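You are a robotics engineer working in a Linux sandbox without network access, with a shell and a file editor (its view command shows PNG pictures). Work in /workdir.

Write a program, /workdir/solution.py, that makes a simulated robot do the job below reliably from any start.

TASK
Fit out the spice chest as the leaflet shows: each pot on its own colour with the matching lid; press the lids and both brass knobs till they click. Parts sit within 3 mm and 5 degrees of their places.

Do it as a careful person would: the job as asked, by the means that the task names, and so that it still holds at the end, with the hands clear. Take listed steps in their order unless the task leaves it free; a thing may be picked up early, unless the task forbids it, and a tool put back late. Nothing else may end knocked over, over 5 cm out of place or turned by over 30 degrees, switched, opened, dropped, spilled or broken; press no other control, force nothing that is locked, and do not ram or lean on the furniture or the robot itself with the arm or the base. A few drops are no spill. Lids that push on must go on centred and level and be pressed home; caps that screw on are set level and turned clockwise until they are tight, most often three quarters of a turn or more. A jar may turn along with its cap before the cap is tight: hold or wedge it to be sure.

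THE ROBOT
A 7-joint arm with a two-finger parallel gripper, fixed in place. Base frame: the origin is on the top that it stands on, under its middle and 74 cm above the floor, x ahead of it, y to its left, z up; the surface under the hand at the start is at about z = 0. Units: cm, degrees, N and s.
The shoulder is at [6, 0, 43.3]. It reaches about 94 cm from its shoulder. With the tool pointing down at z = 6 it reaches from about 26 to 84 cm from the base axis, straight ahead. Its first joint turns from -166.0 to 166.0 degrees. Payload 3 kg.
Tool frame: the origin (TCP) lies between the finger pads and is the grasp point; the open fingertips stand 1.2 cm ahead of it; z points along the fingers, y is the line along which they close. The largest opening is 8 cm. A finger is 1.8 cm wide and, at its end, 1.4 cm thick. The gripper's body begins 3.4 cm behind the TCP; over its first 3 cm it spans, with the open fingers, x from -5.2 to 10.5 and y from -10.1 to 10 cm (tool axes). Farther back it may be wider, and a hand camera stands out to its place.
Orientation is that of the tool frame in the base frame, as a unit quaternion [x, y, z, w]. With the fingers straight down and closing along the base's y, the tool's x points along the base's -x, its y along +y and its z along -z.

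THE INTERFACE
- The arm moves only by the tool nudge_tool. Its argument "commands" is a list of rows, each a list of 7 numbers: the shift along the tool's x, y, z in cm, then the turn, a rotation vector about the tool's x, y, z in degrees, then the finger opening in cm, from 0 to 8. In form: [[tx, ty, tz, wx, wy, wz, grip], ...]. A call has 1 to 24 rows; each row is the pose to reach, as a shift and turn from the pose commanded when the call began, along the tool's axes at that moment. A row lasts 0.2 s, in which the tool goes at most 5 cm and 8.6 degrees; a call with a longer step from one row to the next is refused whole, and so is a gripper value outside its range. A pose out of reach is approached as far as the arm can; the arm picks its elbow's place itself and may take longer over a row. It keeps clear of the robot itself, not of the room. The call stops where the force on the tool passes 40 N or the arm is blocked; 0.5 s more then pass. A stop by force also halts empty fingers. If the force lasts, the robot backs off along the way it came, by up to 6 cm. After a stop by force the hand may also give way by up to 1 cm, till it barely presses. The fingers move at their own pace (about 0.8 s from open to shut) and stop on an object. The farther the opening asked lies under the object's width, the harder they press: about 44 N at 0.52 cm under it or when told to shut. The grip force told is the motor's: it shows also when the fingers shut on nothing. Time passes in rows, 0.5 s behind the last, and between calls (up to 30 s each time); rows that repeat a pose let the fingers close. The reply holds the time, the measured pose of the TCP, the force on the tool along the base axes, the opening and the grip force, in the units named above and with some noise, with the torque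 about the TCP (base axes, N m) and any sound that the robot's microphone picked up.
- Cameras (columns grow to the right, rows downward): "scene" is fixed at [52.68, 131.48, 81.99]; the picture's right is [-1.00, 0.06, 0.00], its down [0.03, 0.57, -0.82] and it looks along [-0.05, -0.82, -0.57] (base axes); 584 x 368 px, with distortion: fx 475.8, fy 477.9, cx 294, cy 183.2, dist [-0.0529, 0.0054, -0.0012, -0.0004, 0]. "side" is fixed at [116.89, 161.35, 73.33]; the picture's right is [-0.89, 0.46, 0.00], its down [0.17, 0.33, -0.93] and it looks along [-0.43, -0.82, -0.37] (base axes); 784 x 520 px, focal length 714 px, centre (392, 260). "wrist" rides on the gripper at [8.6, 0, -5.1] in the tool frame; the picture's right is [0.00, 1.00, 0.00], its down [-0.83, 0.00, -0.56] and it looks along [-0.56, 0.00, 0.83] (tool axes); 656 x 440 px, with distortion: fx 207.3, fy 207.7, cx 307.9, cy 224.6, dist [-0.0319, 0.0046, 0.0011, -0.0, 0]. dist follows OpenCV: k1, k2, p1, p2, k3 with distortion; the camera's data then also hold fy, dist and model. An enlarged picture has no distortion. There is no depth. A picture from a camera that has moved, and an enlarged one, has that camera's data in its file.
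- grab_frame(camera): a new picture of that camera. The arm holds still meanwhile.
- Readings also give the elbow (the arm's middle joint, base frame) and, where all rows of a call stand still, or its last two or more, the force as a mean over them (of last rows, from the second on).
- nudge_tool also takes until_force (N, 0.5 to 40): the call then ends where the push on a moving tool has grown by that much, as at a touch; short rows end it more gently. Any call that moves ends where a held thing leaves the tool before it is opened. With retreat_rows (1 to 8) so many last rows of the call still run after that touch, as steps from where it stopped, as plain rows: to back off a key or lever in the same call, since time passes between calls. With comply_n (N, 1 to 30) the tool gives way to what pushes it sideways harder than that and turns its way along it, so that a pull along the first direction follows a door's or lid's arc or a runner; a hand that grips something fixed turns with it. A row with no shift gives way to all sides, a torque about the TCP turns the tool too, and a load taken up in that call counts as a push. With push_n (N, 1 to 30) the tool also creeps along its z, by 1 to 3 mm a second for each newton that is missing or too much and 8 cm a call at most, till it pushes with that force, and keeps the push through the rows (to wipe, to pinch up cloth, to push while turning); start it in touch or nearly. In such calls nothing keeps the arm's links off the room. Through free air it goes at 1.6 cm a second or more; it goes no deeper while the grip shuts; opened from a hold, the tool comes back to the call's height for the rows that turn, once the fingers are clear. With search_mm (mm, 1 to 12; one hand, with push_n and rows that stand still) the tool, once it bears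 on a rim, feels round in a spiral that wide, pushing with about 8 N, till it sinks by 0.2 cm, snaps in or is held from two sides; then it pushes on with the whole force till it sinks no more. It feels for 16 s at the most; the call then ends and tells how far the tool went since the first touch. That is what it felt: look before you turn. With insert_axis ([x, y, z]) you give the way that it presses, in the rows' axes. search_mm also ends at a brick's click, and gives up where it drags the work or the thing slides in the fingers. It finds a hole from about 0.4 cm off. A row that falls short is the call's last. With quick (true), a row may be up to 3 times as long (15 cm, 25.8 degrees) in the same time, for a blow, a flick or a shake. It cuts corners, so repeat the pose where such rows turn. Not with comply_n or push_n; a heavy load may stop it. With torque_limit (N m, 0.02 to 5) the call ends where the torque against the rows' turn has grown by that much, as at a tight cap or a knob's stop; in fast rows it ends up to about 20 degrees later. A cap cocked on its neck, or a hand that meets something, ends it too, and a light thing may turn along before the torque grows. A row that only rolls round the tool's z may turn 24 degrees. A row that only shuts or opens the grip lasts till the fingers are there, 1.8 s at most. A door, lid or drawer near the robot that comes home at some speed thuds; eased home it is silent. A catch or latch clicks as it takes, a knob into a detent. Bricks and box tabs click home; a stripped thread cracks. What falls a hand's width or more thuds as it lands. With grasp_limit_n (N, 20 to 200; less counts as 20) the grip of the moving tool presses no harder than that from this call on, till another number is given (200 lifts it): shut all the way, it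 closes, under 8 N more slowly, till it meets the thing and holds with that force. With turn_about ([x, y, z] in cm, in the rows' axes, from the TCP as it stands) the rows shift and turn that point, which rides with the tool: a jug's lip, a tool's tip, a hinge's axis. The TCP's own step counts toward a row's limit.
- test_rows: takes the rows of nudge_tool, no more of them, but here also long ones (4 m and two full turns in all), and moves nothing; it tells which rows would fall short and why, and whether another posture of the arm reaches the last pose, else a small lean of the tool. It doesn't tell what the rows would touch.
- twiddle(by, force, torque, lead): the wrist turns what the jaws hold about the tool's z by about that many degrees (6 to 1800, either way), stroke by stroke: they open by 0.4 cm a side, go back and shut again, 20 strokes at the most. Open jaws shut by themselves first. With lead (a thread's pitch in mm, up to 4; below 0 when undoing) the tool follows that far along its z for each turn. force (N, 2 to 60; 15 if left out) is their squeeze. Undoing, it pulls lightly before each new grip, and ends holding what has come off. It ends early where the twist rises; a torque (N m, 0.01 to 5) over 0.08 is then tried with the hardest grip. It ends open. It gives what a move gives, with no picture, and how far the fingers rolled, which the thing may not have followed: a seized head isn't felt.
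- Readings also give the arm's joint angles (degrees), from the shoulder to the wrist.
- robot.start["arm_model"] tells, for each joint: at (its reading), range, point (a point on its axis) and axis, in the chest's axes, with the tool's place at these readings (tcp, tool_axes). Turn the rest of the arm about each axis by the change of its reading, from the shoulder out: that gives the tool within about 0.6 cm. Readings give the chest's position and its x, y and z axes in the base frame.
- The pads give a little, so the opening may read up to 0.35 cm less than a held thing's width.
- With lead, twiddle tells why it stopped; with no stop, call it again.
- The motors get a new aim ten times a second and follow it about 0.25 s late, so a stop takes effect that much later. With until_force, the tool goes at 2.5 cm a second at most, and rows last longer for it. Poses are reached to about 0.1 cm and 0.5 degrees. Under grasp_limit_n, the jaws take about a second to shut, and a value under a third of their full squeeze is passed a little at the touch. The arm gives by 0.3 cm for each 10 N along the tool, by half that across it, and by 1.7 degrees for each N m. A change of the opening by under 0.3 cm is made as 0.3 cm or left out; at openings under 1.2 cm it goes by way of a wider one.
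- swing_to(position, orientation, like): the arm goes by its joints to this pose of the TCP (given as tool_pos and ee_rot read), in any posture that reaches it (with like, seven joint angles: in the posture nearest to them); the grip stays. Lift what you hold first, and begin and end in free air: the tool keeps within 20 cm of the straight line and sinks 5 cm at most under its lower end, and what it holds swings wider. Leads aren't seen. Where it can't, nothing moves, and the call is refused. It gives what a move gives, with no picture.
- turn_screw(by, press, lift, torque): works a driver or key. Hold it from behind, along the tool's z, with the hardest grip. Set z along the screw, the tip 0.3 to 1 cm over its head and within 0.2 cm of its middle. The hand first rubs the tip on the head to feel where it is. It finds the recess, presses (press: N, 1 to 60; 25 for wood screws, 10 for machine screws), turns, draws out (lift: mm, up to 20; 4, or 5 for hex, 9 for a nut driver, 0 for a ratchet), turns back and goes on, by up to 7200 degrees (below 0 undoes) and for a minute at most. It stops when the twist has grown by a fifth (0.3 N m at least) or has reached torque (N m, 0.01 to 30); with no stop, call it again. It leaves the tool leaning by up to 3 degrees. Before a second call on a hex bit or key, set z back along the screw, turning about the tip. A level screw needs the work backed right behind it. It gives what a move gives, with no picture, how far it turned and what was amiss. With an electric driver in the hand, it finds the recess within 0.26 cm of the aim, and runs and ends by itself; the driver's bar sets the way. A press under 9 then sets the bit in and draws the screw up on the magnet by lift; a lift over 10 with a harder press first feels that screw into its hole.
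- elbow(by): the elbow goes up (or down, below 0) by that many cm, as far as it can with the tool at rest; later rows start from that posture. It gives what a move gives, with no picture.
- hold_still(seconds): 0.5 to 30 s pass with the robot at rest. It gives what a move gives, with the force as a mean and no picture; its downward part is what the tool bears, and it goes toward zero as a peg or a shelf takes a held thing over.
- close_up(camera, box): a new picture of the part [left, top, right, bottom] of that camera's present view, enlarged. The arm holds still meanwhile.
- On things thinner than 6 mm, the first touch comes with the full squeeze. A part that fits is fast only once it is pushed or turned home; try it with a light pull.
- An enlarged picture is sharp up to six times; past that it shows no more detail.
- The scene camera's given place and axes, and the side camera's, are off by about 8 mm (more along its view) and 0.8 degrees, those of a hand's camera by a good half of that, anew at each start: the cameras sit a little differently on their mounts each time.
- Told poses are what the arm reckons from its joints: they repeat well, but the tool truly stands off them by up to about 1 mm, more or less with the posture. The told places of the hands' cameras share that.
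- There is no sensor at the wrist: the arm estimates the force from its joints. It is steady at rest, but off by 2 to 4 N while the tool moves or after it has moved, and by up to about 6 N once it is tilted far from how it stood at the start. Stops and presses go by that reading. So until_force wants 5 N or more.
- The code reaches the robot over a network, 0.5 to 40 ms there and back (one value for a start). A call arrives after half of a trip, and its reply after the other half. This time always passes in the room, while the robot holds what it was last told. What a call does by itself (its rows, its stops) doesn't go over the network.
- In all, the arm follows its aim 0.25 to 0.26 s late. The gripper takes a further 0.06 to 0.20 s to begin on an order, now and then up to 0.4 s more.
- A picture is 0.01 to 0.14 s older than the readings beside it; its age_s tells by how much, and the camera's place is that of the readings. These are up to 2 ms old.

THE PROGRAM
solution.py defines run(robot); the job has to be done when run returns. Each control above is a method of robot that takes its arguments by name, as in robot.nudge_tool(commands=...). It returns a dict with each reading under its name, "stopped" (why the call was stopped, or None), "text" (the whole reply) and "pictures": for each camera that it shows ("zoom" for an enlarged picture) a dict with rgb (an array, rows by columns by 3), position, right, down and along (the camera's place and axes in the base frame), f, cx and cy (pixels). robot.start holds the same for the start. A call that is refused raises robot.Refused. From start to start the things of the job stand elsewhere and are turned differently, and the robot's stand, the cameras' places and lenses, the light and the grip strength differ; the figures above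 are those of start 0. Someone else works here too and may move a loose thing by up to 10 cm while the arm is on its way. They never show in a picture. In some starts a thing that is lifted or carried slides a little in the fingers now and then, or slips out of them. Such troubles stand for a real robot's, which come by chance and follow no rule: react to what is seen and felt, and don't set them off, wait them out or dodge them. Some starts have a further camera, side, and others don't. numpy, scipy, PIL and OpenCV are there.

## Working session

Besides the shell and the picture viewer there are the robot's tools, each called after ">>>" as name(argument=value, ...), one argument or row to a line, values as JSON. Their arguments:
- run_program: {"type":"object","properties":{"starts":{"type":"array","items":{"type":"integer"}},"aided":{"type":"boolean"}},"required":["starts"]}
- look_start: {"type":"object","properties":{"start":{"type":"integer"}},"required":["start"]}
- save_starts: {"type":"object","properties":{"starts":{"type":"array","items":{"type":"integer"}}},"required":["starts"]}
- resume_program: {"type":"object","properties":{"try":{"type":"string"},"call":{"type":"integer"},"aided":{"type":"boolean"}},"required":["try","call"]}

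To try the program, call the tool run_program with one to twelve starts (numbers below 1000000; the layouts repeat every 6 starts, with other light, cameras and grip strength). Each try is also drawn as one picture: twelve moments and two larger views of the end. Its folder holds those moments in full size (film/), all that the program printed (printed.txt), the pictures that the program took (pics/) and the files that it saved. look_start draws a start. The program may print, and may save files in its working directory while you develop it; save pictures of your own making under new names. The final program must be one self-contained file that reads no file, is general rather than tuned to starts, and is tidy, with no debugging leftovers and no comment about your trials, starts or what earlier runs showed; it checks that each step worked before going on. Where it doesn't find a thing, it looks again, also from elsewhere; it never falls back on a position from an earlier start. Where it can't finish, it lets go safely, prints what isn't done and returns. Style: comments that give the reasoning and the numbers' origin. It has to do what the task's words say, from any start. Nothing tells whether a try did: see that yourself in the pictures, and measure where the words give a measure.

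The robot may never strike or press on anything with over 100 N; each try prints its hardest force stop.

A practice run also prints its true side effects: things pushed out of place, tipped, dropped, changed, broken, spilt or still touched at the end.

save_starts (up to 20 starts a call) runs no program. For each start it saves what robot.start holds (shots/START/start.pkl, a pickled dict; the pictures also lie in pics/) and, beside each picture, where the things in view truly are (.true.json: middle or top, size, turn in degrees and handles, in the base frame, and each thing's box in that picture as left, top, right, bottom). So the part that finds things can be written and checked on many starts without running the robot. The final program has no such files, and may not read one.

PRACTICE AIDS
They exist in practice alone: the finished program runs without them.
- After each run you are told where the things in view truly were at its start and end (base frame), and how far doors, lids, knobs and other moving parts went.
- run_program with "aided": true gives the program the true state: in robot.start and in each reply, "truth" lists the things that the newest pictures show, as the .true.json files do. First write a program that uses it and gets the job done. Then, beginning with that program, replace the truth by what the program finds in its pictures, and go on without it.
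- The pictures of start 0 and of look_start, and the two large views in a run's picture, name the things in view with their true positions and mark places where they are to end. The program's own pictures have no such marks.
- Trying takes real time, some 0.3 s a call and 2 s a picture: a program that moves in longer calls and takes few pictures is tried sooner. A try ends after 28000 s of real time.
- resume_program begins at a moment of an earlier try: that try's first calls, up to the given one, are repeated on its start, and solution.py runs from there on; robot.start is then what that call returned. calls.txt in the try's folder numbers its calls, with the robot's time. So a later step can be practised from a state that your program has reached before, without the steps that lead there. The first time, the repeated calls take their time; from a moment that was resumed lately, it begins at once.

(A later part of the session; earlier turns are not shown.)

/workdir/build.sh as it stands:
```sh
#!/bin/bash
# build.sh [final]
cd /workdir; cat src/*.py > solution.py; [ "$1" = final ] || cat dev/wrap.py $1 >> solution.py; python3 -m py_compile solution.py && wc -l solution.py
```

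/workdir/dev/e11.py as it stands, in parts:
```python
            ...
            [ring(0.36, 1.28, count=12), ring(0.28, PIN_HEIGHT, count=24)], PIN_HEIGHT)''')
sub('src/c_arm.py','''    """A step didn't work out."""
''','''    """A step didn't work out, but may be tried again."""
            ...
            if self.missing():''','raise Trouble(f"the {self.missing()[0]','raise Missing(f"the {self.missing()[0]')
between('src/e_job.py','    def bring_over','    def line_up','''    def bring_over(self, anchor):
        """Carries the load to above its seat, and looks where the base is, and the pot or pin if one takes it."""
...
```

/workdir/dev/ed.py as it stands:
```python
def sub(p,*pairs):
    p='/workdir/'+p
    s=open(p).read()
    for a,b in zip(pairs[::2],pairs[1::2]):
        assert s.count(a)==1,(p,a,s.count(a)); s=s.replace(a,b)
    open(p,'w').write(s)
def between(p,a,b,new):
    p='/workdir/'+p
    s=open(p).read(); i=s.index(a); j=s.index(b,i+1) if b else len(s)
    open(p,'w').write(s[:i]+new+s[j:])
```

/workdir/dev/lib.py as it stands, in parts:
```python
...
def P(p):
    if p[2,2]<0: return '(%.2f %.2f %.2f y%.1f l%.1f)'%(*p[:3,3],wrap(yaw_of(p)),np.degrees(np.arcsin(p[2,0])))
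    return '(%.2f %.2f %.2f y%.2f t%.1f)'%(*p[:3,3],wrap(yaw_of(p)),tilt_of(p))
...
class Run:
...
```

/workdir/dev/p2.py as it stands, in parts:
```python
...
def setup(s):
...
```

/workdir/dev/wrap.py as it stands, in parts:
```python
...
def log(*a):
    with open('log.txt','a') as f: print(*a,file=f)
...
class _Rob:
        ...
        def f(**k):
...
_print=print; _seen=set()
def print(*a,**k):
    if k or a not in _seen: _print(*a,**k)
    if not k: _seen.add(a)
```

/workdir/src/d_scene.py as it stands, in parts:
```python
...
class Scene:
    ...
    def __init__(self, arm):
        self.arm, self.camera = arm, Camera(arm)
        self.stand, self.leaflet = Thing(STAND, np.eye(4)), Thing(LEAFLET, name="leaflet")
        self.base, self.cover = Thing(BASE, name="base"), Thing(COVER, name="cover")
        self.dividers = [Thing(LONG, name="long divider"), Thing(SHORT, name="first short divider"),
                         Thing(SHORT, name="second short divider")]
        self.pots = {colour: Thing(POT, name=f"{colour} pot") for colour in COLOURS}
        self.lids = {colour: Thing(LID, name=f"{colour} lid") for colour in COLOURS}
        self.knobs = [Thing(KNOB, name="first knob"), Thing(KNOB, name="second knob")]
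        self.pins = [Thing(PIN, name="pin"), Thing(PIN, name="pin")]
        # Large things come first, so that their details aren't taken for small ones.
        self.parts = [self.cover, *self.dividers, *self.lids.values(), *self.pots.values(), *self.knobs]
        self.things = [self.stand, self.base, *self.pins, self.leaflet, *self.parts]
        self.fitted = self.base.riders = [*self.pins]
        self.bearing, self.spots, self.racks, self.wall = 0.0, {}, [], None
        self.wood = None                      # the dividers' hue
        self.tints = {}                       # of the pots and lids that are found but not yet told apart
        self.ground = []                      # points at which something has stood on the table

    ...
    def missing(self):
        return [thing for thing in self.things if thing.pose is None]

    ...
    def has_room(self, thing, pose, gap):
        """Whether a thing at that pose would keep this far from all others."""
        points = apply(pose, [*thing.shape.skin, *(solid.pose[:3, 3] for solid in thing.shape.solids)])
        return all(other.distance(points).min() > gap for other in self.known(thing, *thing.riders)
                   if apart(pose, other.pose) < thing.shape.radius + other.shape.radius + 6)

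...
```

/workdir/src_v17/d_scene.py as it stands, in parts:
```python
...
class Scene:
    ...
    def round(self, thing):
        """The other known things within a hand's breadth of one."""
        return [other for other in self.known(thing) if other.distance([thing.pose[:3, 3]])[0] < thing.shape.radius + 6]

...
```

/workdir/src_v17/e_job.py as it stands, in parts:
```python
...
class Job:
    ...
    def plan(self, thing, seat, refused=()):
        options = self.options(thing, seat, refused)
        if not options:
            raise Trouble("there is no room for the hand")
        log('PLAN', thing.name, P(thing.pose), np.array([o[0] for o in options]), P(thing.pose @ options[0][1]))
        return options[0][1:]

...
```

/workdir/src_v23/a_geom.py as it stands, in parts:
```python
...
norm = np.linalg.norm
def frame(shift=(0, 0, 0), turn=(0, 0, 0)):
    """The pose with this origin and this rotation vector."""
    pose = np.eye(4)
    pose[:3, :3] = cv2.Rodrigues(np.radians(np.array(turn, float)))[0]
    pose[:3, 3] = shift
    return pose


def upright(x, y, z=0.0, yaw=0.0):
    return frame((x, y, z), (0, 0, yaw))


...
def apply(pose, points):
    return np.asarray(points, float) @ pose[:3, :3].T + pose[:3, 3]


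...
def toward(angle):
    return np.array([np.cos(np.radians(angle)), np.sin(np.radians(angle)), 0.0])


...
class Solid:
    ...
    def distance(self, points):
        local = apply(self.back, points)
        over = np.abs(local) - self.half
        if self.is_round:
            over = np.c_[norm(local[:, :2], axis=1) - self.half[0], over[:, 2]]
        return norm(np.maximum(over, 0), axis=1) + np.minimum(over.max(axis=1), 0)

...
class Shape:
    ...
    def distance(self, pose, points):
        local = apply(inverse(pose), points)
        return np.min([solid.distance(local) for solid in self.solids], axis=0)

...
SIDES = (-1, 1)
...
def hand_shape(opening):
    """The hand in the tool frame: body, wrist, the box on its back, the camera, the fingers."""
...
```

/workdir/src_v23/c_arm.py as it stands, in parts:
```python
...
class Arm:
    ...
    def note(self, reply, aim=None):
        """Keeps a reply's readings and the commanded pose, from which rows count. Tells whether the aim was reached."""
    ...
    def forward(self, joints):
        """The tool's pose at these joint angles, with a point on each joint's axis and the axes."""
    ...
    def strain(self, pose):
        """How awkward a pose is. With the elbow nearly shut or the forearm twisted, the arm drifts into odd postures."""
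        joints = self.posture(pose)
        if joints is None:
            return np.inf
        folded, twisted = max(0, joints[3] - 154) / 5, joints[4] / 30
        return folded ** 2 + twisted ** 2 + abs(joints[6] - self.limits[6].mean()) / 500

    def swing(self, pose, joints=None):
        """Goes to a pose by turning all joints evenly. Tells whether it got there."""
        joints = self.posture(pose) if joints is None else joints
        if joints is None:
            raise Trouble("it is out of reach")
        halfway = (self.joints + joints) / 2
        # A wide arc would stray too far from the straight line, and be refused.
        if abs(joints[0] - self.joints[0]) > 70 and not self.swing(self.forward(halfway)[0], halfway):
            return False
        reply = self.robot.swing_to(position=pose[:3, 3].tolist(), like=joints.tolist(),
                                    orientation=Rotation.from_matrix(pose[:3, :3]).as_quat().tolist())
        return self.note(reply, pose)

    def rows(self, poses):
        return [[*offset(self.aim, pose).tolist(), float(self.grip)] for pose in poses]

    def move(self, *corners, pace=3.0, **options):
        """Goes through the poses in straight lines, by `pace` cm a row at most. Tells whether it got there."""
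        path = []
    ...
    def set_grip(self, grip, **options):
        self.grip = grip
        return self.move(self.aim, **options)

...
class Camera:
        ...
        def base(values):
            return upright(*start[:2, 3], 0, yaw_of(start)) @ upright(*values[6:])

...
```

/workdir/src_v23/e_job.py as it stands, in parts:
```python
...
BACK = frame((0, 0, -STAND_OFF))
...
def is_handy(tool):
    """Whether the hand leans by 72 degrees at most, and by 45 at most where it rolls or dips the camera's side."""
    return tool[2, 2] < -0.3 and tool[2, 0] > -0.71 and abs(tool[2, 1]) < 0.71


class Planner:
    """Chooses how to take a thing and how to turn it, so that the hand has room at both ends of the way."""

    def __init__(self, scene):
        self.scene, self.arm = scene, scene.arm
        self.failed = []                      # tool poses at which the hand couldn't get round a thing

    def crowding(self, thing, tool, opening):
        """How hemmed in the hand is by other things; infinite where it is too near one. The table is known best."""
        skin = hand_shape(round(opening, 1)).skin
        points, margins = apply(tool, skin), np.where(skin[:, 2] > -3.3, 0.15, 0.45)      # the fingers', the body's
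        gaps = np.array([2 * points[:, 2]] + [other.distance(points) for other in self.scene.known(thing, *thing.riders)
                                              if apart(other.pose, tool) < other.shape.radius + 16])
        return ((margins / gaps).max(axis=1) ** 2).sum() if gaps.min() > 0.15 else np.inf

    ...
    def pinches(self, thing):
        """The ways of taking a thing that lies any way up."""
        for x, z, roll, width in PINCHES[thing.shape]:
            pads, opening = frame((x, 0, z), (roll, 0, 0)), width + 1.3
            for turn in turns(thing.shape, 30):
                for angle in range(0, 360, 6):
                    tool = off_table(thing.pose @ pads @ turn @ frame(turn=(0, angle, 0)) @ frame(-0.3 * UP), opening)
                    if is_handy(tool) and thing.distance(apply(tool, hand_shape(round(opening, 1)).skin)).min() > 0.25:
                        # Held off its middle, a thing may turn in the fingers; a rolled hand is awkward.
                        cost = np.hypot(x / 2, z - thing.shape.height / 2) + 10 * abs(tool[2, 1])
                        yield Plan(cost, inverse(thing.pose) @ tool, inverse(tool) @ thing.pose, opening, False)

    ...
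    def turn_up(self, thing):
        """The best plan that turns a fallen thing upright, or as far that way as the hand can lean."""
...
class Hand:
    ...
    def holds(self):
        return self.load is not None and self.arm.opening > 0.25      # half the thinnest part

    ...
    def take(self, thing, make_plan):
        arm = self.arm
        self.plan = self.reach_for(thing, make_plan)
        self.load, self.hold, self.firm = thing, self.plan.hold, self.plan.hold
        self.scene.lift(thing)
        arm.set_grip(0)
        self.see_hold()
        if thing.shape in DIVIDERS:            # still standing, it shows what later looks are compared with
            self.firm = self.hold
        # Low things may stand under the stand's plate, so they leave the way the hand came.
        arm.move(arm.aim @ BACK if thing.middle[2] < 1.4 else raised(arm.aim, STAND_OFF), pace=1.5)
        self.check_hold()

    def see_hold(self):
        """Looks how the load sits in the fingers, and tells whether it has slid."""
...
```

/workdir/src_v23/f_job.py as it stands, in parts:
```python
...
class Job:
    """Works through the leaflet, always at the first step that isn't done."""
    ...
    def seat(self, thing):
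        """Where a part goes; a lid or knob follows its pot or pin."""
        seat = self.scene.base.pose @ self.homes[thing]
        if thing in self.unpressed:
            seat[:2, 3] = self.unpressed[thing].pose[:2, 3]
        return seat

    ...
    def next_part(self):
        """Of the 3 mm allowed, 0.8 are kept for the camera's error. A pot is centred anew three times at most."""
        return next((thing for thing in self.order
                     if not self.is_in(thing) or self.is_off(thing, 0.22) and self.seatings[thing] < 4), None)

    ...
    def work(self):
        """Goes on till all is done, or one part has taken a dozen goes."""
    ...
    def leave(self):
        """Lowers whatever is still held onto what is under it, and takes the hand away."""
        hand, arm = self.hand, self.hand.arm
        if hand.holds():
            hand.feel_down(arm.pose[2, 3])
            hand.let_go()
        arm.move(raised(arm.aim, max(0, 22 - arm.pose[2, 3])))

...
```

```bash
cd /workdir/dev && cat > e.py <<'E'
from ed import *
between('src/c_arm.py',"        halfway = (self.joints + joints) / 2\n","    def rows(",
'''        halfway = (self.joints + joints) / 2
        middle = self.forward(halfway)[0]
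        # An arc that strays far from the straight line is refused, so it is made in halves.
        if norm((middle - (self.pose + pose) / 2)[:3, 3]) < 10:
            try:
                return self.note(self.robot.swing_to(position=pose[:3, 3].tolist(), like=joints.tolist(),
                                                     orientation=Rotation.from_matrix(pose[:3, :3]).as_quat().tolist()), pose)
            except self.robot.Refused:
                if np.abs(joints - self.joints).max() < 20:
                    raise
        return self.swing(middle, halfway) and self.swing(pose, joints)

''')
sub('src/e_job.py',
'''class Planner:
''','''def fits_between(thing, tool, opening, width):
    """Whether the open hand is clear of a thing, and both pads bear on it once they have closed to its width."""
    pads = ([(x, side * (width / 2 - 0.3), z) for x in (-0.7, 0, 0.7) for z in (-0.3, 0.4, 1.1)] for side in SIDES)
    return (all(thing.distance(apply(tool, pad)).min() < 0 for pad in pads)
            and thing.distance(apply(tool, hand_shape(round(opening, 1)).skin)).min() > 0.25)


class Planner:
''',
"if is_handy(tool) and thing.distance(apply(tool, hand_shape(round(opening, 1)).skin)).min() > 0.25:",
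"if is_handy(tool) and fits_between(thing, tool, opening, width):",
'''        arm.set_grip(0)
        self.see_hold()
''','''        arm.set_grip(0)
        if not self.holds():
            self.planner.failed.append(arm.aim)
        self.see_hold()
''')
E
python3 e.py; cat > p3.py <<'E'
from lib import *
from p2 import setup
job,S=setup(1)
S.lids['yellow'].pose=upright(6,-22); S.knobs[0].pose=upright(-2.9,-21.8); S.knobs[1].pose=upright(-6.2,-27.4)
S.dividers[0].pose=S.base.pose@upright(0,0,2); S.dividers[1].pose=S.base.pose@upright(3.25,0,2,90)
R=Run('023_start25'); th=S.dividers[2]; th.pose=[f for f in R.F if f[0]==111 and f[5]=='fit_fallen'][1][4][0]; print(P(th.pose),th.middle)
pl=job.planner
for t in pl.pinches(th):
    g=th.pose@t.grasp; l=np.degrees(np.arcsin(g[2,0]))
    if abs(l+18)<1 or abs(l-18)<1: print(t.grasp[:3,3],P(g),'c%.1f'%t.cost,'crowd %.1f %.1f strain %.1f'%(pl.crowding(th,g,t.opening),pl.crowding(th,g@BACK,t.opening),S.arm.strain(g)))
p=pl.turn_up(th); print(p.cost,P(th.pose@p.grasp),P(p.seat),P(p.seat@p.grasp))
E
python3 p3.py
```

```text
(20.97 -27.53 0.25 y73.8 l0.0) [ 20.73 -29.11   0.25]
[-6.09 -1.33  1.6 ] (26.76 -30.02 1.58 y171.4 l-18.0) c3.0 crowd inf 0.0 strain inf
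[-5.91 -1.33  1.6 ] (26.58 -30.00 1.58 y171.4 l18.0) c3.0 crowd inf 0.0 strain inf
[-5.91 -1.33  1.6 ] (26.58 -30.00 1.58 y-8.6 l-18.0) c3.0 crowd inf 0.0 strain 0.7
[-6.09 -1.33  1.6 ] (26.76 -30.02 1.58 y-8.6 l18.0) c3.0 crowd inf 0.0 strain 2.1
[-4.59 -1.33  1.6 ] (25.28 -29.80 1.58 y171.4 l-18.0) c2.3 crowd inf 0.0 strain inf
[-4.41 -1.33  1.6 ] (25.09 -29.77 1.58 y171.4 l18.0) c2.3 crowd inf 0.0 strain 23.2
[-4.41 -1.33  1.6 ] (25.09 -29.77 1.58 y-8.6 l-18.0) c2.3 crowd inf 0.0 strain inf
[-4.59 -1.33  1.6 ] (25.28 -29.80 1.58 y-8.6 l18.0) c2.3 crowd inf 0.0 strain 2.5
[-3.09 -1.33  1.6 ] (23.79 -29.58 1.58 y171.4 l-18.0) c1.5 crowd inf 0.0 strain inf
[-2.91 -1.33  1.6 ] (23.61 -29.55 1.58 y171.4 l18.0) c1.5 crowd inf 0.0 strain 22.3
[-2.91 -1.33  1.6 ] (23.61 -29.55 1.58 y-8.6 l-18.0) c1.5 crowd inf 0.0 strain inf
[-3.09 -1.33  1.6 ] (23.79 -29.58 1.58 y-8.6 l18.0) c1.5 crowd inf 0.0 strain 3.0
[-1.59 -1.33  1.6 ] (22.31 -29.35 1.58 y171.4 l-18.0) c0.8 crowd inf 0.0 strain 1.5
[-1.41 -1.33  1.6 ] (22.13 -29.32 1.58 y171.4 l18.0) c0.8 crowd inf 0.0 strain 21.9
[-1.41 -1.33  1.6 ] (22.13 -29.32 1.58 y-8.6 l-18.0) c0.8 crowd inf 0.0 strain 22.6
[-1.59 -1.33  1.6 ] (22.31 -29.35 1.58 y-8.6 l18.0) c0.8 crowd inf 0.0 strain 3.5
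[-0.09 -1.33  1.6 ] (20.83 -29.13 1.58 y171.4 l-18.0) c0.0 crowd inf 0.0 strain 1.4
[ 0.09 -1.33  1.6 ] (20.64 -29.10 1.58 y171.4 l18.0) c0.0 crowd inf 0.0 strain 21.2
[ 0.09 -1.33  1.6 ] (20.64 -29.10 1.58 y-8.6 l-18.0) c0.0 crowd inf 0.0 strain 21.7
[-0.09 -1.33  1.6 ] (20.83 -29.13 1.58 y-8.6 l18.0) c0.0 crowd inf 0.0 strain 4.2
[ 1.41 -1.33  1.6 ] (19.34 -28.90 1.58 y171.4 l-18.0) c0.8 crowd inf 0.0 strain 1.2
[ 1.59 -1.33  1.6 ] (19.16 -28.88 1.58 y171.4 l18.0) c0.8 crowd inf 0.0 strain 20.7
[ 1.59 -1.33  1.6 ] (19.16 -28.88 1.58 y-8.6 l-18.0) c0.8 crowd inf 0.0 strain 21.0
[ 1.41 -1.33  1.6 ] (19.34 -28.90 1.58 y-8.6 l18.0) c0.8 crowd inf 0.0 strain 4.8
[ 2.91 -1.33  1.6 ] (17.86 -28.68 1.58 y171.4 l-18.0) c1.5 crowd inf 0.0 strain inf
[ 3.09 -1.33  1.6 ] (17.68 -28.65 1.58 y171.4 l18.0) c1.5 crowd inf 0.0 strain 20.1
[ 3.09 -1.33  1.6 ] (17.68 -28.65 1.58 y-8.6 l-18.0) c1.5 crowd inf 0.0 strain 20.4
[ 2.91 -1.33  1.6 ] (17.86 -28.68 1.58 y-8.6 l18.0) c1.5 crowd inf 0.0 strain 5.6
[ 4.41 -1.33  1.6 ] (16.38 -28.46 1.58 y171.4 l-18.0) c2.3 crowd inf 0.0 strain inf
[ 4.59 -1.33  1.6 ] (16.19 -28.43 1.58 y171.4 l18.0) c2.3 crowd inf 0.0 strain 19.7
[ 4.59 -1.33  1.6 ] (16.19 -28.43 1.58 y-8.6 l-18.0) c2.3 crowd inf 0.0 strain 19.9
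[ 4.41 -1.33  1.6 ] (16.38 -28.46 1.58 y-8.6 l18.0) c2.3 crowd inf 0.0 strain 6.5
[ 5.91 -1.33  1.6 ] (14.89 -28.23 1.58 y171.4 l-18.0) c3.0 crowd 0.4 0.0 strain inf
[ 6.09 -1.33  1.6 ] (14.71 -28.20 1.58 y171.4 l18.0) c3.0 crowd 0.4 0.0 strain 19.2
[ 6.09 -1.33  1.6 ] (14.71 -28.20 1.58 y-8.6 l-18.0) c3.0 crowd 0.4 0.0 strain 19.5
[ 5.91 -1.33  1.6 ] (14.89 -28.23 1.58 y-8.6 l18.0) c3.0 crowd 0.4 0.0 strain 7.3
64.19162814367968 (14.71 -28.20 1.58 y-8.6 l-18.0) (42.25 -2.85 6.60 y90.00 t90.0) (43.58 -4.45 12.69 y0.0 l72.0)
```

```bash
cd /workdir && cat > dev/x22.py <<'E'
RATE={'divider':.8,'pot':.5,'lid':.4,'cover':.5,'knob':.6}
def _run(robot):
    job=Job(robot); S,H,A=job.scene,job.hand,job.scene.arm
    rng=np.random.default_rng(int(time.time()*1e6)%1000000)
    todo={t:max(0,rng.uniform(-.7,1)) for t in job.order if rng.random()<RATE[t.name.split()[-1]]}
    swing=A.swing; dropped={}
    def sw(pose,joints=None):
        th=H.load
        if th in todo and joints is not None:
            f=todo.pop(th); j=A.joints+f*(joints-A.joints)
            if f: swing(A.forward(j)[0],j)
            for _ in range(50):
                g=frame(A.aim[:3,3],rng.uniform(0,8 if th is S.cover else 25 if th.shape.period else 50)*toward(rng.uniform(0,360)))@frame(-A.aim[:3,3])@A.aim
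                if job.planner.crowding(th,g,5)<.3 and A.strain(g)<3 and S.has_room(th,g@H.hold,.5): A.move(g); break
            A.set_grip(H.plan.opening); log('DROP',th.name,'f%.2f'%f,P(A.pose@H.hold),'#%d'%robot.n); A.set_grip(0); dropped[th]=robot.n
            return False
        return swing(pose,joints)
    A.swing=sw
    for _ in range(6):
        try: job.work(); res='STUCK'
        except Missing as e: res='MISSING '+str(e)
        th=job.next_part()
        if th is None: break
        log('RESULT',th.name,res,P(th.pose),'#%d'%robot.n)
        job.leave(); H.load=None; job.shaken=False
        for t in {th,*S.missing()}:
            gone=[t]+[l for l,p in job.unpressed.items() if p is t]+(S.knobs if t is S.cover else [])
            job.order=[o for o in job.order if o not in gone]
            if t in S.parts: S.parts.remove(t)
            if t.pose is None:
                S.things.remove(t)
                for k in (S.pots,S.lids):
                    for c in [c for c in k if k[c] is t]: del k[c]
    log('SUMMARY',[(t.name,t in S.fitted) for t in dropped])
    job.leave()
def print(*a,**k):
    if k: _print(*a,**k)
E
./build.sh dev/x22.py
```

```text
1858 solution.py
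```

>>> run_program(
  starts=[0,1,2,3,4,5],
  aided=true,
)

```text
start 0: the program ran to its end; ended at 2324 s after 1506 calls; force stops 0; side effects: none; picture: runs/024_start0/film.png
truly, at the start (base frame, cm): teak chest base middle [50.6, 21.3, 3.0], turned -138.0 degrees; long divider middle [49.4, -14.1, 2.1], turned -144.0 degrees; short divider middle [44.7, -7.6, 2.1], turned -144.0 degrees; short divider middle [47.0, -10.8, 2.1], turned -144.0 degrees; brown spice pot middle [83.3, 31.0, 2.5], turned -164.0 degrees; red spice pot middle [76.9, 23.7, 2.5], turned -171.0 degrees; yellow spice pot middle [59.3, 40.9, 2.5], turned -132.0 degrees; green spice pot middle [68.7, 30.7, 2.5], turned -132.0 degrees; black spice pot middle [67.2, 43.1, 2.5], turned -133.0 degrees; chest cover middle [63.6, 7.5, 3.9], turned -134.0 degrees; white spice pot middle [57.6, 54.1, 2.5], turned -165.0 degrees; red pot lid middle [21.1, 0.2, 1.1], turned -111.0 degrees; brown pot lid middle [29.5, 23.9, 1.1], turned -163.0 degrees; white pot lid middle [30.0, -2.4, 1.1], turned -136.0 degrees; green pot lid middle [26.7, 6.8, 1.1], turned -140.0 degrees; black pot lid middle [37.3, 5.7, 1.1], turned -169.0 degrees
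truly, at the end (base frame, cm): teak chest base middle [50.6, 21.3, 3.0], turned -138.0 degrees; long divider middle [28.2, 38.2, 0.3], turned -36.0 degrees; short divider middle [37.3, -0.2, 0.3], turned -130.0 degrees; short divider middle [48.1, 19.1, 3.6], turned -48.0 degrees; brown spice pot middle [48.0, 14.6, 4.5], turned 29.0 degrees; red spice pot middle [37.5, 31.0, 2.8], turned 125.0 degrees; yellow spice pot middle [52.8, 18.9, 4.5], turned -165.0 degrees; green spice pot middle [48.4, 23.8, 4.5], turned 39.0 degrees; black spice pot middle [43.5, 19.5, 4.5], turned -136.0 degrees; chest cover middle [50.6, 21.3, 8.1], turned -138.0 degrees; white spice pot middle [53.2, 28.2, 4.5], turned 173.0 degrees; red pot lid middle [21.1, 0.2, 1.1], turned -111.0 degrees; brown pot lid middle [48.0, 14.6, 7.5], turned -78.0 degrees; white pot lid middle [53.2, 28.2, 7.5], turned -93.0 degrees; green pot lid middle [48.4, 23.8, 7.5], turned -113.0 degrees; black pot lid middle [43.5, 19.5, 7.5], turned 116.0 degrees

start 1: the program ran to its end; ended at 2703 s after 1791 calls; force stops 6, the hardest at 50 N; side effects: none; picture: runs/024_start1/film.png
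truly, at the start (base frame, cm): teak chest base middle [40.4, -20.5, 3.0], turned -179.0 degrees; long divider middle [21.1, -41.3, 2.1], turned -178.0 degrees; short divider middle [20.7, -33.3, 2.1], turned -178.0 degrees; short divider middle [20.9, -37.3, 2.1], turned -178.0 degrees; brown spice pot middle [78.9, -31.6, 2.5], turned -164.0 degrees; red spice pot middle [69.9, -31.3, 2.5], turned -166.0 degrees; yellow spice pot middle [56.0, -3.0, 2.5], turned -161.0 degrees; green spice pot middle [60.8, -16.1, 2.5], turned 178.0 degrees; black spice pot middle [68.7, -9.9, 2.5], turned -179.0 degrees; chest cover middle [50.7, -38.2, 3.9], turned 180.0 degrees; white spice pot middle [79.6, -15.2, 2.5], turned 153.0 degrees; red pot lid middle [17.1, -6.3, 1.1], turned -171.0 degrees; brown pot lid middle [28.5, -5.9, 1.1], turned 174.0 degrees; white pot lid middle [10.6, -27.4, 1.1], turned -167.0 degrees; green pot lid middle [17.7, -14.6, 1.1], turned -143.0 degrees; black pot lid middle [20.8, -23.9, 1.1], turned -174.0 degrees
truly, at the end (base frame, cm): teak chest base middle [40.5, -20.5, 3.0], turned -179.0 degrees; long divider middle [40.5, -20.4, 3.6], turned 1.0 degrees; short divider middle [4.4, -37.9, 2.1], turned -66.0 degrees; short divider middle [6.1, -37.0, 2.1], turned -56.0 degrees; brown spice pot middle [34.2, -23.9, 4.5], turned -153.0 degrees; red spice pot middle [47.2, -23.5, 4.5], turned -165.0 degrees; yellow spice pot middle [40.7, -23.7, 4.5], turned -133.0 degrees; green spice pot middle [47.4, -17.4, 4.4], turned 90.0 degrees; black spice pot middle [34.0, -17.3, 4.5], turned 123.0 degrees; chest cover middle [40.3, -20.4, 9.0], turned -178.0 degrees; white spice pot middle [47.6, -0.8, 2.4], turned -178.0 degrees; red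 pot lid middle [47.2, -23.5, 7.5], turned 161.0 degrees; brown pot lid middle [34.2, -23.9, 7.5], turned 146.0 degrees; white pot lid middle [10.7, -27.3, 1.1], turned -168.0 degrees; green pot lid middle [17.7, -14.6, 1.1], turned -143.0 degrees; black pot lid middle [34.0, -17.3, 7.5], turned 159.0 degrees

start 2: the program ran to its end; ended at 5465 s after 3790 calls; force stops 31, the hardest at 49 N; side effects: none; picture: runs/024_start2/film.png
truly, at the start (base frame, cm): teak chest base middle [49.7, 20.6, 3.0], turned -141.0 degrees; long divider middle [42.4, -12.4, 2.1], turned -148.0 degrees; short divider middle [38.2, -5.6, 2.1], turned -148.0 degrees; short divider middle [40.3, -9.0, 2.1], turned -148.0 degrees; brown spice pot middle [79.6, 41.7, 2.5], turned -165.0 degrees; red spice pot middle [76.7, 25.5, 2.5], turned -120.0 degrees; yellow spice pot middle [60.1, 39.8, 2.5], turned -133.0 degrees; green spice pot middle [64.1, 33.3, 2.5], turned -148.0 degrees; black spice pot middle [53.0, 47.9, 2.5], turned -105.0 degrees; chest cover middle [64.9, 7.9, 3.9], turned -137.0 degrees; white spice pot middle [61.2, 54.8, 2.5], turned -130.0 degrees; red pot lid middle [19.4, 0.3, 1.1], turned -148.0 degrees; brown pot lid middle [31.9, 26.0, 1.1], turned -164.0 degrees; white pot lid middle [33.4, -0.2, 1.1], turned -124.0 degrees; green pot lid middle [20.1, 11.2, 1.1], turned -170.0 degrees; black pot lid middle [36.9, 6.3, 1.1], turned -131.0 degrees
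truly, at the end (base frame, cm): teak chest base middle [49.6, 20.5, 3.0], turned -141.0 degrees; long divider middle [49.9, 14.7, 3.6], turned -141.0 degrees; short divider middle [34.1, 36.0, 0.3], turned -148.0 degrees; short divider middle [45.5, 17.5, 5.1], turned 112.0 degrees; brown spice pot middle [40.1, 33.7, 2.5], turned -124.0 degrees; red spice pot middle [39.9, 34.2, 7.1], turned 134.0 degrees; yellow spice pot middle [46.6, 22.2, 4.4], turned -157.0 degrees; green spice pot middle [53.6, 25.3, 4.4], turned 111.0 degrees; black spice pot middle [42.0, 18.6, 4.5], turned -8.0 degrees; chest cover middle [64.9, 7.9, 3.9], turned -137.0 degrees; white spice pot middle [61.2, 54.8, 2.5], turned -130.0 degrees; red pot lid middle [19.4, 0.3, 1.1], turned -148.0 degrees; brown pot lid middle [30.2, 25.0, 1.1], turned -109.0 degrees; white pot lid middle [33.4, -0.2, 1.1], turned -124.0 degrees; green pot lid middle [20.1, 11.2, 1.1], turned -170.0 degrees; black pot lid middle [36.9, 6.3, 1.1], turned -131.0 degrees

start 3: the program ran to its end; ended at 2169 s after 1339 calls; force stops 0; side effects: none; picture: runs/024_start3/film.png
truly, at the start (base frame, cm): teak chest base middle [48.1, 20.8, 3.0], turned -139.0 degrees; long divider middle [41.9, -13.7, 2.1], turned -136.0 degrees; short divider middle [36.3, -7.9, 2.1], turned -136.0 degrees; short divider middle [39.1, -10.8, 2.1], turned -136.0 degrees; brown spice pot middle [82.6, 31.8, 2.5], turned -140.0 degrees; red spice pot middle [70.9, 38.0, 2.5], turned -140.0 degrees; yellow spice pot middle [47.2, 38.0, 2.5], turned -134.0 degrees; green spice pot middle [61.4, 37.5, 2.5], turned -125.0 degrees; black spice pot middle [56.8, 49.2, 2.5], turned -113.0 degrees;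 chest cover middle [65.3, 7.7, 3.9], turned -133.0 degrees; white spice pot middle [72.2, 54.4, 2.5], turned -159.0 degrees; red pot lid middle [20.4, -1.9, 1.1], turned -111.0 degrees; brown pot lid middle [30.8, 11.2, 1.1], turned -125.0 degrees; white pot lid middle [33.6, 0.0, 1.1], turned -136.0 degrees; green pot lid middle [27.2, 21.6, 1.1], turned -156.0 degrees; black pot lid middle [38.7, 4.4, 1.1], turned -135.0 degrees
truly, at the end (base frame, cm): teak chest base middle [48.1, 20.9, 3.0], turned -139.0 degrees; long divider middle [27.6, 40.9, 9.8], turned -120.0 degrees; short divider middle [34.8, 38.3, 0.3], turned 89.0 degrees; short divider middle [39.9, -10.3, 1.8], turned -132.0 degrees; brown spice pot middle [45.5, 14.3, 4.5], turned 49.0 degrees; red spice pot middle [55.1, 22.8, 4.5], turned -115.0 degrees; yellow spice pot middle [50.3, 18.6, 4.5], turned -153.0 degrees; green spice pot middle [45.9, 23.4, 4.5], turned -130.0 degrees; black spice pot middle [41.2, 19.2, 4.5], turned -117.0 degrees; chest cover middle [48.1, 20.9, 8.1], turned -139.0 degrees; white spice pot middle [51.0, 27.7, 4.5], turned 90.0 degrees; red pot lid middle [55.1, 22.8, 7.5], turned -41.0 degrees; brown pot lid middle [45.5, 14.3, 7.5], turned -144.0 degrees; white pot lid middle [51.0, 27.7, 7.5], turned -96.0 degrees; green pot lid middle [45.9, 23.4, 7.5], turned -145.0 degrees; black pot lid middle [41.2, 19.2, 7.5], turned -154.0 degrees

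start 4: the program ran to its end; ended at 3009 s after 2322 calls; force stops 0; side effects: none; picture: runs/024_start4/film.png
truly, at the start (base frame, cm): teak chest base middle [48.8, 20.3, 3.0], turned -135.0 degrees; long divider middle [42.1, -13.3, 2.1], turned -145.0 degrees; short divider middle [37.5, -6.7, 2.1], turned -145.0 degrees; short divider middle [39.8, -10.0, 2.1], turned -145.0 degrees; brown spice pot middle [77.8, 45.1, 2.5], turned -119.0 degrees; red spice pot middle [73.4, 36.3, 2.5], turned -104.0 degrees; yellow spice pot middle [53.1, 41.7, 2.5], turned -144.0 degrees; green spice pot middle [59.4, 38.0, 2.5], turned -135.0 degrees; black spice pot middle [67.0, 41.4, 2.5], turned -138.0 degrees; chest cover middle [63.3, 10.5, 3.9], turned -139.0 degrees; white spice pot middle [64.1, 50.7, 2.5], turned -133.0 degrees; red pot lid middle [18.6, 14.1, 1.1], turned -167.0 degrees; brown pot lid middle [35.6, 26.8, 1.1], turned -168.0 degrees; white pot lid middle [32.6, 0.2, 1.1], turned -130.0 degrees; green pot lid middle [24.9, 3.2, 1.1], turned -113.0 degrees; black pot lid middle [39.3, 4.2, 1.1], turned -132.0 degrees
truly, at the end (base frame, cm): teak chest base middle [48.8, 20.3, 3.0], turned -135.0 degrees; long divider middle [44.1, 20.5, 5.3], turned -45.0 degrees; short divider middle [51.1, 22.6, 3.6], turned -45.0 degrees; short divider middle [40.8, -5.4, 1.4], turned -147.0 degrees; brown spice pot middle [46.0, 13.0, 4.6], turned 86.0 degrees; red spice pot middle [55.8, 22.6, 4.5], turned 73.0 degrees; yellow spice pot middle [51.4, 18.6, 4.5], turned 150.0 degrees; green spice pot middle [47.1, 23.0, 4.5], turned -124.0 degrees; black spice pot middle [41.3, 17.6, 4.5], turned 169.0 degrees; chest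 cover middle [48.6, 19.9, 9.9], turned -135.0 degrees; white spice pot middle [51.2, 27.3, 4.5], turned -130.0 degrees; red pot lid middle [55.8, 22.6, 7.5], turned 179.0 degrees; brown pot lid middle [45.9, 12.9, 7.5], turned -79.0 degrees; white pot lid middle [51.2, 27.3, 7.5], turned -85.0 degrees; green pot lid middle [47.1, 23.0, 7.5], turned -74.0 degrees; black pot lid middle [41.3, 17.6, 7.5], turned -124.0 degrees

start 5: the program ran to its end; ended at 3042 s after 1914 calls; force stops 0; side effects: sc long on the floor; picture: runs/024_start5/film.png
truly, at the start (base frame, cm): teak chest base middle [50.2, -18.6, 3.0], turned 172.0 degrees; long divider middle [21.8, -40.3, 2.1], turned -176.0 degrees; short divider middle [21.2, -32.4, 2.1], turned -176.0 degrees; short divider middle [21.5, -36.3, 2.1], turned -176.0 degrees; brown spice pot middle [82.3, -26.1, 2.5], turned 176.0 degrees; red spice pot middle [76.1, -35.4, 2.5], turned -160.0 degrees; yellow spice pot middle [69.5, -8.9, 2.5], turned -171.0 degrees; green spice pot middle [72.5, -24.1, 2.5], turned 179.0 degrees; black spice pot middle [78.5, -11.7, 2.5], turned -160.0 degrees; chest cover middle [54.4, -38.8, 3.9], turned 171.0 degrees; white spice pot middle [86.9, -5.5, 2.5], turned -176.0 degrees; red pot lid middle [23.1, -7.7, 1.1], turned -169.0 degrees; brown pot lid middle [38.4, -3.2, 1.1], turned -143.0 degrees; white pot lid middle [22.6, -25.3, 1.1], turned -164.0 degrees; green pot lid middle [22.9, -15.9, 1.1], turned 164.0 degrees; black pot lid middle [29.8, -22.9, 1.1], turned 180.0 degrees
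truly, at the end (base frame, cm): teak chest base middle [50.2, -18.6, 3.0], turned 172.0 degrees; long divider middle [57.5, -15.4, -73.7], turned 91.0 degrees; short divider middle [46.9, -18.2, 3.6], turned -98.0 degrees; short divider middle [53.4, -19.1, 3.6], turned -98.0 degrees; brown spice pot middle [43.4, -20.9, 4.5], turned 19.0 degrees; red spice pot middle [56.3, -22.8, 4.5], turned 178.0 degrees; yellow spice pot middle [49.7, -22.4, 5.5], turned 102.0 degrees; green spice pot middle [50.8, -15.4, 4.5], turned -110.0 degrees; black spice pot middle [44.3, -14.4, 4.5], turned -153.0 degrees; chest cover middle [50.2, -18.6, 8.1], turned 172.0 degrees; white spice pot middle [57.2, -16.3, 4.5], turned -34.0 degrees; red pot lid middle [56.3, -22.8, 7.5], turned -177.0 degrees; brown pot lid middle [43.4, -20.9, 7.5], turned -135.0 degrees; white pot lid middle [57.2, -16.3, 7.5], turned -115.0 degrees; green pot lid middle [50.8, -15.4, 7.5], turned -159.0 degrees; black pot lid middle [44.3, -14.4, 7.5], turned 172.0 degrees
```

```bash
cd /workdir; cat > ev <<'E'
#!/bin/bash
# ev RUNDIR pattern : compressed event list
grep -n "^DROP\|^TROUBLE\|^RESULT\|^SEATED\|^Trace" runs/$1/log.txt | grep "$2" | sed -E 's/^([0-9]+):TROUBLE ([^(]*) \(.*/\1 T \2/; s/^([0-9]+):SEATED ([^[]*).*/\1 OK \2/; s/^([0-9]+):/\1 /; s/ divider//; s/there is //; s/things aren.t as they were last seen/changed/; s/it slipped out of the fingers/slipped/; s/the arm was stopped on its way/stopped/; s/([0-9]\.[0-9])[0-9]/\1/g' | uniq -c -f1 | sed -E 's/^ *1 //; s/^ *([0-9]+) ([0-9]+ T)/x\1 \2/'
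E
chmod +x ev; for s in 0 1 2 3 4 5; do echo "== $s"; ./ev 024_start$s divider | head -24 | sed 's/first short/S1/; s/second short/S2/' | tr '\n' '|'; echo; done
```

```text
== 0
61 DROP long f0.3 (52.6 -2.3 8.7 y38.3 t0.3) #69|63 T long stopped|x10 233 T long no room for the hand|297 RESULT long STUCK (48.0 24.7 0.2 y39.0 l0.0) #233|x2 323 T S1 it has slid in the fingers|478 OK S1 |496 DROP S2 f0.0 (43.4 -6.9 8.2 y33.9 t24.4) #391|498 T S2 stopped|x11 518 T S2 no room for the hand|589 RESULT S2 STUCK (35.5 1.0 1.2 y-131.6 l0.1) #437|
== 1
61 DROP long f0.3 (30.5 -34.7 8.9 y1.7 t4.5) #69|63 T long stopped|134 OK long |152 DROP S1 f0.0 (20.7 -32.7 7.3 y3.0 t13.3) #142|154 T S1 stopped|207 T S1 changed|x9 256 T S1 the fingers can't get round it|566 RESULT S1 STUCK (4.1 -37.5 0.0 y114.2 t0.0) #433|x12 568 T S2 no room for the hand|647 RESULT S2 STUCK (43.0 -48.0 0.5 y172.5 t0.0) #468|
== 2
60 DROP long f0.8 (50.7 13.9 10.3 y38.1 t12.8) #68|62 T long stopped|x11 114 T long no room for the hand|185 RESULT long STUCK (50.5 15.0 3.6 y-45.9 l7.9) #142|205 DROP S1 f0.9 (47.2 16.0 11.5 y121.2 t4.7) #159|207 T S1 stopped|x7 482 T S1 it has slid in the fingers|1053 OK S1 |1071 DROP S2 f0.0 (37.5 -5.3 7.7 y31.6 t12.7) #839|1073 T S2 stopped|1190 T S2 changed|x9 1359 T S2 no room for the hand|1416 RESULT S2 STUCK (82.5 14.0 0.5 y44.9 t0.0) #1099|
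== 3
59 DROP long f0.0 (42.4 -13.5 7.7 y43.1 t15.2) #67|61 T long stopped|x7 245 T long the fingers can't get round it|513 RESULT long STUCK (26.1 41.5 9.8 y-27.8 l-90.0) #396|534 DROP S1 f0.0 (38.7 -9.7 7.1 y44.8 t15.7) #414|536 T S1 stopped|x11 553 T S1 no room for the hand|624 RESULT S1 STUCK (38.6 -9.2 1.5 y36.8 t86.5) #458|644 DROP S2 f0.6 (49.3 11.3 10.5 y104.9 t9.7) #475|646 T S2 stopped|x2 675 T S2 no clear way|x9 817 T S2 no room for the hand|875 RESULT S2 STUCK (40.9 -9.9 0.7 y-44.1 l-0.0) #647|
== 4
50 DROP long f0.7 (49.8 12.6 10.2 y43.0 t6.2) #58|52 T long stopped|x11 193 T long no room for the hand|264 RESULT long STUCK (61.1 -3.6 0.5 y42.9 t0.0) #210|284 DROP S1 f0.0 (41.8 -8.2 7.4 y42.8 t12.4) #227|286 T S1 stopped|x2 387 T S1 changed|x2 518 T S1 the fingers can't get round it|x2 580 T S1 changed|x5 872 T S1 it won't go in|1883 RESULT S1 STUCK (46.7 17.7 4.0 y134.9 t0.2) #1465|1905 DROP S2 f0.0 (37.0 -6.2 7.5 y34.4 t2.7) #1484|1907 T S2 stopped|1976 T S2 the fingers can't get round it|2053 OK S2 |
== 5
59 DROP long f0.5 (37.8 -32.3 9.2 y-2.0 t9.0) #67|61 T long stopped|189 T long changed|x7 338 T long no room for the hand|381 RESULT long STUCK (48.4 -48.1 0.5 y178.6 t0.0) #313|444 OK S1 |473 DROP S2 f0.8 (41.7 -23.6 11.5 y66.2 t11.1) #389|475 T S2 stopped|513 T S2 changed|x3 671 T S2 slipped|908 OK S2 |
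```

```bash
cd /workdir && for s in 0 1 3 4 5; do echo "== $s"; ./ev 024_start$s "pot\|lid\|cover\|knob" | grep -v "stopped" | awk '/DROP/{d=1} /RESULT/{print; d=0; next} d{print} / OK /{d=0}' | sed -E 's/ T [a-z]+ (pot|lid|knob)//; s/ OK .*/ OK/; s/no room for the hand/no room/; s/the fingers can.t get round it/cant get round/; s/ #[0-9]+//' | tr '\n' '|'; echo; done
```

```text
== 0
762 DROP red pot f0.0 (76.7 25.7 7.5 y3.0 t27.5)|x3 859 cant get round|x4 1058 changed|1211 RESULT red pot STUCK None|1268 DROP green pot f0.0 (67.3 30.6 7.1 y0.2 t12.7)|1374 OK|1393 DROP white pot f0.3 (58.0 46.8 8.8 y-5.1 t0.2)|1455 OK|1474 DROP brown lid f0.1 (34.0 23.1 8.0 y-1.6 t24.8)|1539 OK|1861 DROP first knob f0.8 (41.2 6.9 12.4 y-95.5 t24.7)|x11 1901 no room|1972 RESULT first knob STUCK (34.5 4.1 0.8 y-28.8 l-90.0)|1991 DROP second knob f0.0 (23.6 7.7 6.1 y-4.2 t34.0)|2055 OK|
== 1
667 DROP brown pot f0.8 (44.5 -27.6 12.3 y-150.6 t24.8)|774 OK|819 DROP yellow pot f0.3 (53.1 -17.3 9.4 y-17.0 t1.2)|882 OK|977 DROP green pot f0.9 (40.2 -14.5 13.1 y0.2 t35.4)|x11 1055 no room|1166 RESULT green pot STUCK (43.7 -16.5 4.5 y-8.9 t89.8)|1897 RESULT white pot STUCK (46.9 -17.2 6.7 y-43.8 t0.3)|1965 DROP yellow lid f0.1 (7.8 -30.4 7.5 y4.6 t21.5)|2054 OK|2116 DROP black lid f0.7 (31.6 -20.3 11.9 y-16.5 t40.3)|      2 2181 OK|2258 DROP cover f0.2 (50.1 -37.7 7.5 y-0.3 t6.4)|x2 2372 T cover it has slid in the fingers|x9 2499 T cover no clear way|2516 RESULT cover STUCK (40.6 -20.4 13.1 y2.4 t3.9)|
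== 3
894 DROP brown pot f0.0 (83.0 30.5 7.2 y-0.9 t16.2)|952 OK|1128 DROP white pot f0.7 (53.7 40.5 8.2 y-105.5 t27.9)|      2 1203 OK|1470 DROP white lid f0.0 (35.9 -0.9 6.8 y0.1 t23.2)|1536 OK|1775 DROP second knob f0.0 (21.8 8.1 4.7 y0.0 t2.9)|x10 1812 no room|1876 RESULT second knob STUCK (23.6 14.1 0.8 y-107.9 l-90.0)|
== 4
2071 DROP brown pot f0.0 (77.9 44.6 7.0 y0.0 t3.2)|2129 OK|2192 DROP red pot f0.0 (73.6 37.2 7.3 y1.2 t21.1)|2252 OK|2357 DROP white pot f0.6 (58.3 37.5 10.7 y0.0 t8.2)|2425 OK|2444 DROP brown lid f0.0 (34.9 26.4 6.9 y0.8 t20.6)|2515 OK|2533 DROP yellow lid f0.0 (29.5 -7.8 6.4 y-1.6 t22.2)|2599 OK|2618 DROP red lid f0.0 (22.2 16.0 5.3 y0.7 t14.3)|2684 OK|3109 RESULT cover STUCK (48.5 19.8 13.6 y44.7 t0.3)|
== 5
965 DROP yellow pot f0.9 (48.6 -18.9 13.4 y-41.7 t43.9)|1079 changed|1302 RESULT yellow pot MISSING the yellow pot isn't to be seen None|1398 DROP green pot f0.0 (72.0 -21.5 8.0 y-2.9 t36.6)|1476 changed|      2 1611 OK|1710 DROP brown lid f0.0 (39.4 -3.4 7.0 y-0.3 t5.8)|1774 OK|1971 DROP cover f0.0 (55.3 -38.9 7.1 y171.0 t7.4)|2039 OK|2058 DROP first knob f0.6 (9.9 -40.2 9.5 y-2.6 t26.5)|2224 OK|
```

```bash
cd /workdir && for d in runs/0*; do [ -f $d/log.txt ] || continue; grep -q "^DROP" $d/log.txt && continue; awk -v d=$(basename $d) '/^PLAN/{p=$2" "$3; n++} /^SEATED/{s++} /left the tool/{o=o" ["p" "$2" z"$(($2=="swing")?6:6)"]"} /SLID/{sl++} /it has slid/{sl++} END{if(s>0||o!="") printf "%s s%d sl%d%s; ", d,s,sl,o}' $d/log.txt; done | sed 's/_start/\//g'
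```

```text
009/14 s3 sl0; 012/1 s9 sl0; 012/14 s11 sl0; 014/14 s3 sl1; 015/14 s14 sl1; 015/4 s11 sl0; 016/1 s18 sl5; 016/14 s16 sl2; 016/4 s16 sl0; 017/0 s8 sl1 [white pot nudge z10.38] [white pot nudge z11.67]; 017/10 s16 sl0; 017/11 s10 sl2; 017/12 s6 sl0; 017/13 s18 sl3; 017/16 s5 sl1 [red pot nudge z11.83]; 017/17 s2 sl0; 017/2 s18 sl0; 017/5 s18 sl0; 017/7 s18 sl2 [black pot nudge z11.89] [yellow lid swing z13.16] [first knob nudge z6.53]; 018_x16 s0 sl0 [ nudge z9.46]; 019/0 s8 sl2 [white pot nudge z11.05] [white pot nudge z6.86]; 019/11 s17 sl0; 019/12 s19 sl5; 019/16 s18 sl14; 020/0 s18 sl4; 020/11 s18 sl0; 020/16 s17 sl4 [yellow pot nudge z9.08] [first knob swing z10.07]; 020/20 s18 sl1; 020/21 s19 sl0; 023/22 s18 sl4; 023/23 s20 sl0; 023/24 s19 sl1; 023/25 s2 sl1 [second short swing z12.43]; 023/26 s18 sl7; 023/27 s6 sl0 [black pot nudge z11.72]; 
```

```bash
cd /workdir; f() { sed -n "$2p" runs/024_start$1/log.txt | grep -v "inspect BASE\|locate BASE\|way [0-9]\|test every\|^   turned" | sed -E 's/ F \[.*\] op/ op/; s/ t [0-9.]+ / /; s/\{.until_force.: ([0-9]+)[.0]*\}/u\1/; s/([0-9]\.[0-9])[0-9]([ )])/\1\2/g; s/ +/ /g' | cut -c1-${3:-130}; }; declare -f f > fn.sh; f 3 86,150 | head -44
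```

```text
 #88 nudge 14 u12 (34.4 -18.5 1.8 y-135.7 l48.0) op 4.3 0.1 
 same v57 free (42.0 -13.1 2.1 y-136.0 l-0.1) 0.9 rest (42.2 -13.2 0.7 y53.0 t90.0) 0.56
 #90 nudge 1 (34.3 -18.5 1.8 y-135.7 l47.9) op 0.4 27.0 
 #91 nudge 5 (34.3 -18.5 8.9 y-135.7 l47.9) op 0.4 27.3 
 #92 swing 0 (36.8 -20.1 22.0 y-135.8 l47.9) op 0.4 27.1 [-53 4 4 154 66 54 30] 
 #93 swing 0 (49.3 7.7 24.5 y46.0 l-6.4) op 0.4 26.9 [ -8 16 5 130 37 70 -69] 
 #94 swing 0 (39.7 35.5 26.0 y-150.5 l-42.0) op 0.4 26.8 [ 40 28 4 105 7 88 -169] 
 #95 nudge 24 u9 (39.7 35.5 21.2 y-150.0 l-41.9) op 0.4 27.0 
 #96 nudge 9 u9 (39.7 35.5 19.5 y-150.0 l-41.9) op 0.4 27.4 
 #97 nudge 10 u9 (39.8 35.6 19.4 y-150.0 l-41.9) op 0.4 27.7 row 9: touch as was asked; the commanded pos 
 #98 nudge 1 (39.7 35.5 19.4 y-150.0 l-41.9) op 4.4 0.1 
 #99 nudge 3 (43.7 37.9 24.7 y-150.0 l-42.0) op 4.4 0.1 
 same v58 free (40.5 34.1 9.7 y148.2 l-88.9) 0.1 rest (40.7 34.3 9.8 y144.8 t90.0) 0.13
 #101 nudge 3 (43.7 37.8 31.0 y-150.0 l-41.9) op 4.4 0.2 
 #102 swing 0 (39.4 35.3 31.0 y46.7 l24.6) op 4.4 0.0 [ 49 12 -3 118 1 74 -1] 
 same v61 free (43.5 45.6 0.7 y176.6 l0.5) 0.8 rest (43.4 45.7 0.2 y123.0 l0.0) 0.96
FALLEN (43.4 45.7 0.2 y123.0 l0.0) s0.8 v1.00
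 #106 swing 0 (36.8 50.4 31.0 y58.7 l18.9) op 4.4 0.1 [58 26 0 99 0 75 0] 
 same v63 free (43.4 45.7 0.2 y168.6 l0.1) 0.9 rest (43.4 45.7 0.2 y-85.7 t90.0) 0.95
FALLEN (43.4 45.7 0.2 y-85.7 t90.0) s0.9 v1.00
PLAN long divider (43.4 45.7 0.2 y-85.7 t90.0) 44.3 (32.9 33.0 9.8 y-30.0 t90.0) (32.2 34.9 6.9 y60.0 l72.0) (40.5 44.2 1.5 y178.5
 #110 nudge 1 (36.7 50.5 31.0 y58.7 l18.9) op 4.4 0.0 
 #111 swing 0 (42.6 44.1 8.2 y178.7 l-17.9) op 4.4 0.0 [ 48 44 0 108 21 42 -148] 
 same v66 free (43.5 45.7 0.2 y-116.3 l-0.2) 0.9 rest (43.5 45.7 0.2 y-94.6 l-0.0) 0.94
 #115 nudge 14 u12 (40.6 44.1 1.5 y178.6 l-17.9) op 4.4 0.0 
 same v67 free (43.5 45.7 0.2 y-58.7 t89.8) 0.9 rest (43.5 45.7 0.2 y-90.5 t90.0) 0.88
 #117 nudge 1 (40.6 44.1 1.6 y178.6 l-17.9) op 3.1 26.6 
 #118 nudge 5 (42.7 44.1 8.2 y178.6 l-17.9) op 3.1 26.8 
 #119 swing 0 (42.7 44.1 13.0 y178.6 l-17.9) op 3.1 26.7 [ 47 38 0 110 19 46 -146] 
 #120 swing 0 (32.2 34.9 13.9 y60.3 l72.1) op 3.1 27.0 [ 55 56 1 87 -5 109 -2] 
 #121 nudge 24 u9 (32.2 34.9 9.1 y60.4 l72.0) op 3.1 26.7 
 #122 nudge 9 u9 (32.2 34.9 7.4 y60.4 l72.0) op 3.1 26.2 
 #123 nudge 11 u9 (32.2 35.0 6.9 y60.4 l72.2) op 3.1 26.9 
 #124 nudge 1 (32.2 35.0 6.9 y60.4 l72.2) op 4.4 0.0 
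 #125 nudge 3 (35.5 40.7 8.9 y59.8 l71.8) op 4.4 0.0 
 same v68 free (32.7 33.1 9.9 y-34.8 t87.8) 0.2 rest (32.4 32.9 9.8 y-36.7 t90.0) 0.19
 #127 nudge 8 (35.5 40.7 31.0 y59.8 l71.8) op 4.4 0.1 
 #128 swing 0 (31.5 33.8 30.9 y53.0 l27.8) op 4.4 0.0 [ 52 5 1 129 0 74 0] 
 same v71 free (24.1 33.5 -0.0 y-50.9 l-8.7) 0.6 rest (24.4 33.9 0.2 y-114.6 l-0.0) 0.58
FALLEN (24.4 33.9 0.2 y-114.6 l-0.0) s0.3 v1.00
 same v73 free (21.3 42.6 1.7 y49.5 t85.1) 0.6 rest (20.9 43.0 0.2 y35.1 t90.0) 0.54
FALLEN (20.9 43.0 0.2 y35.1 t90.0) s-0.4 v0.90
 same v75 free (43.2 24.2 1.7 y32.2 t51.5) 0.6 rest (44.7 23.3 0.2 y39.3 t90.0) 0.39
FALLEN (41.7 26.2 4.0 y38.0 l-3.8) s0.3 v0.32
```

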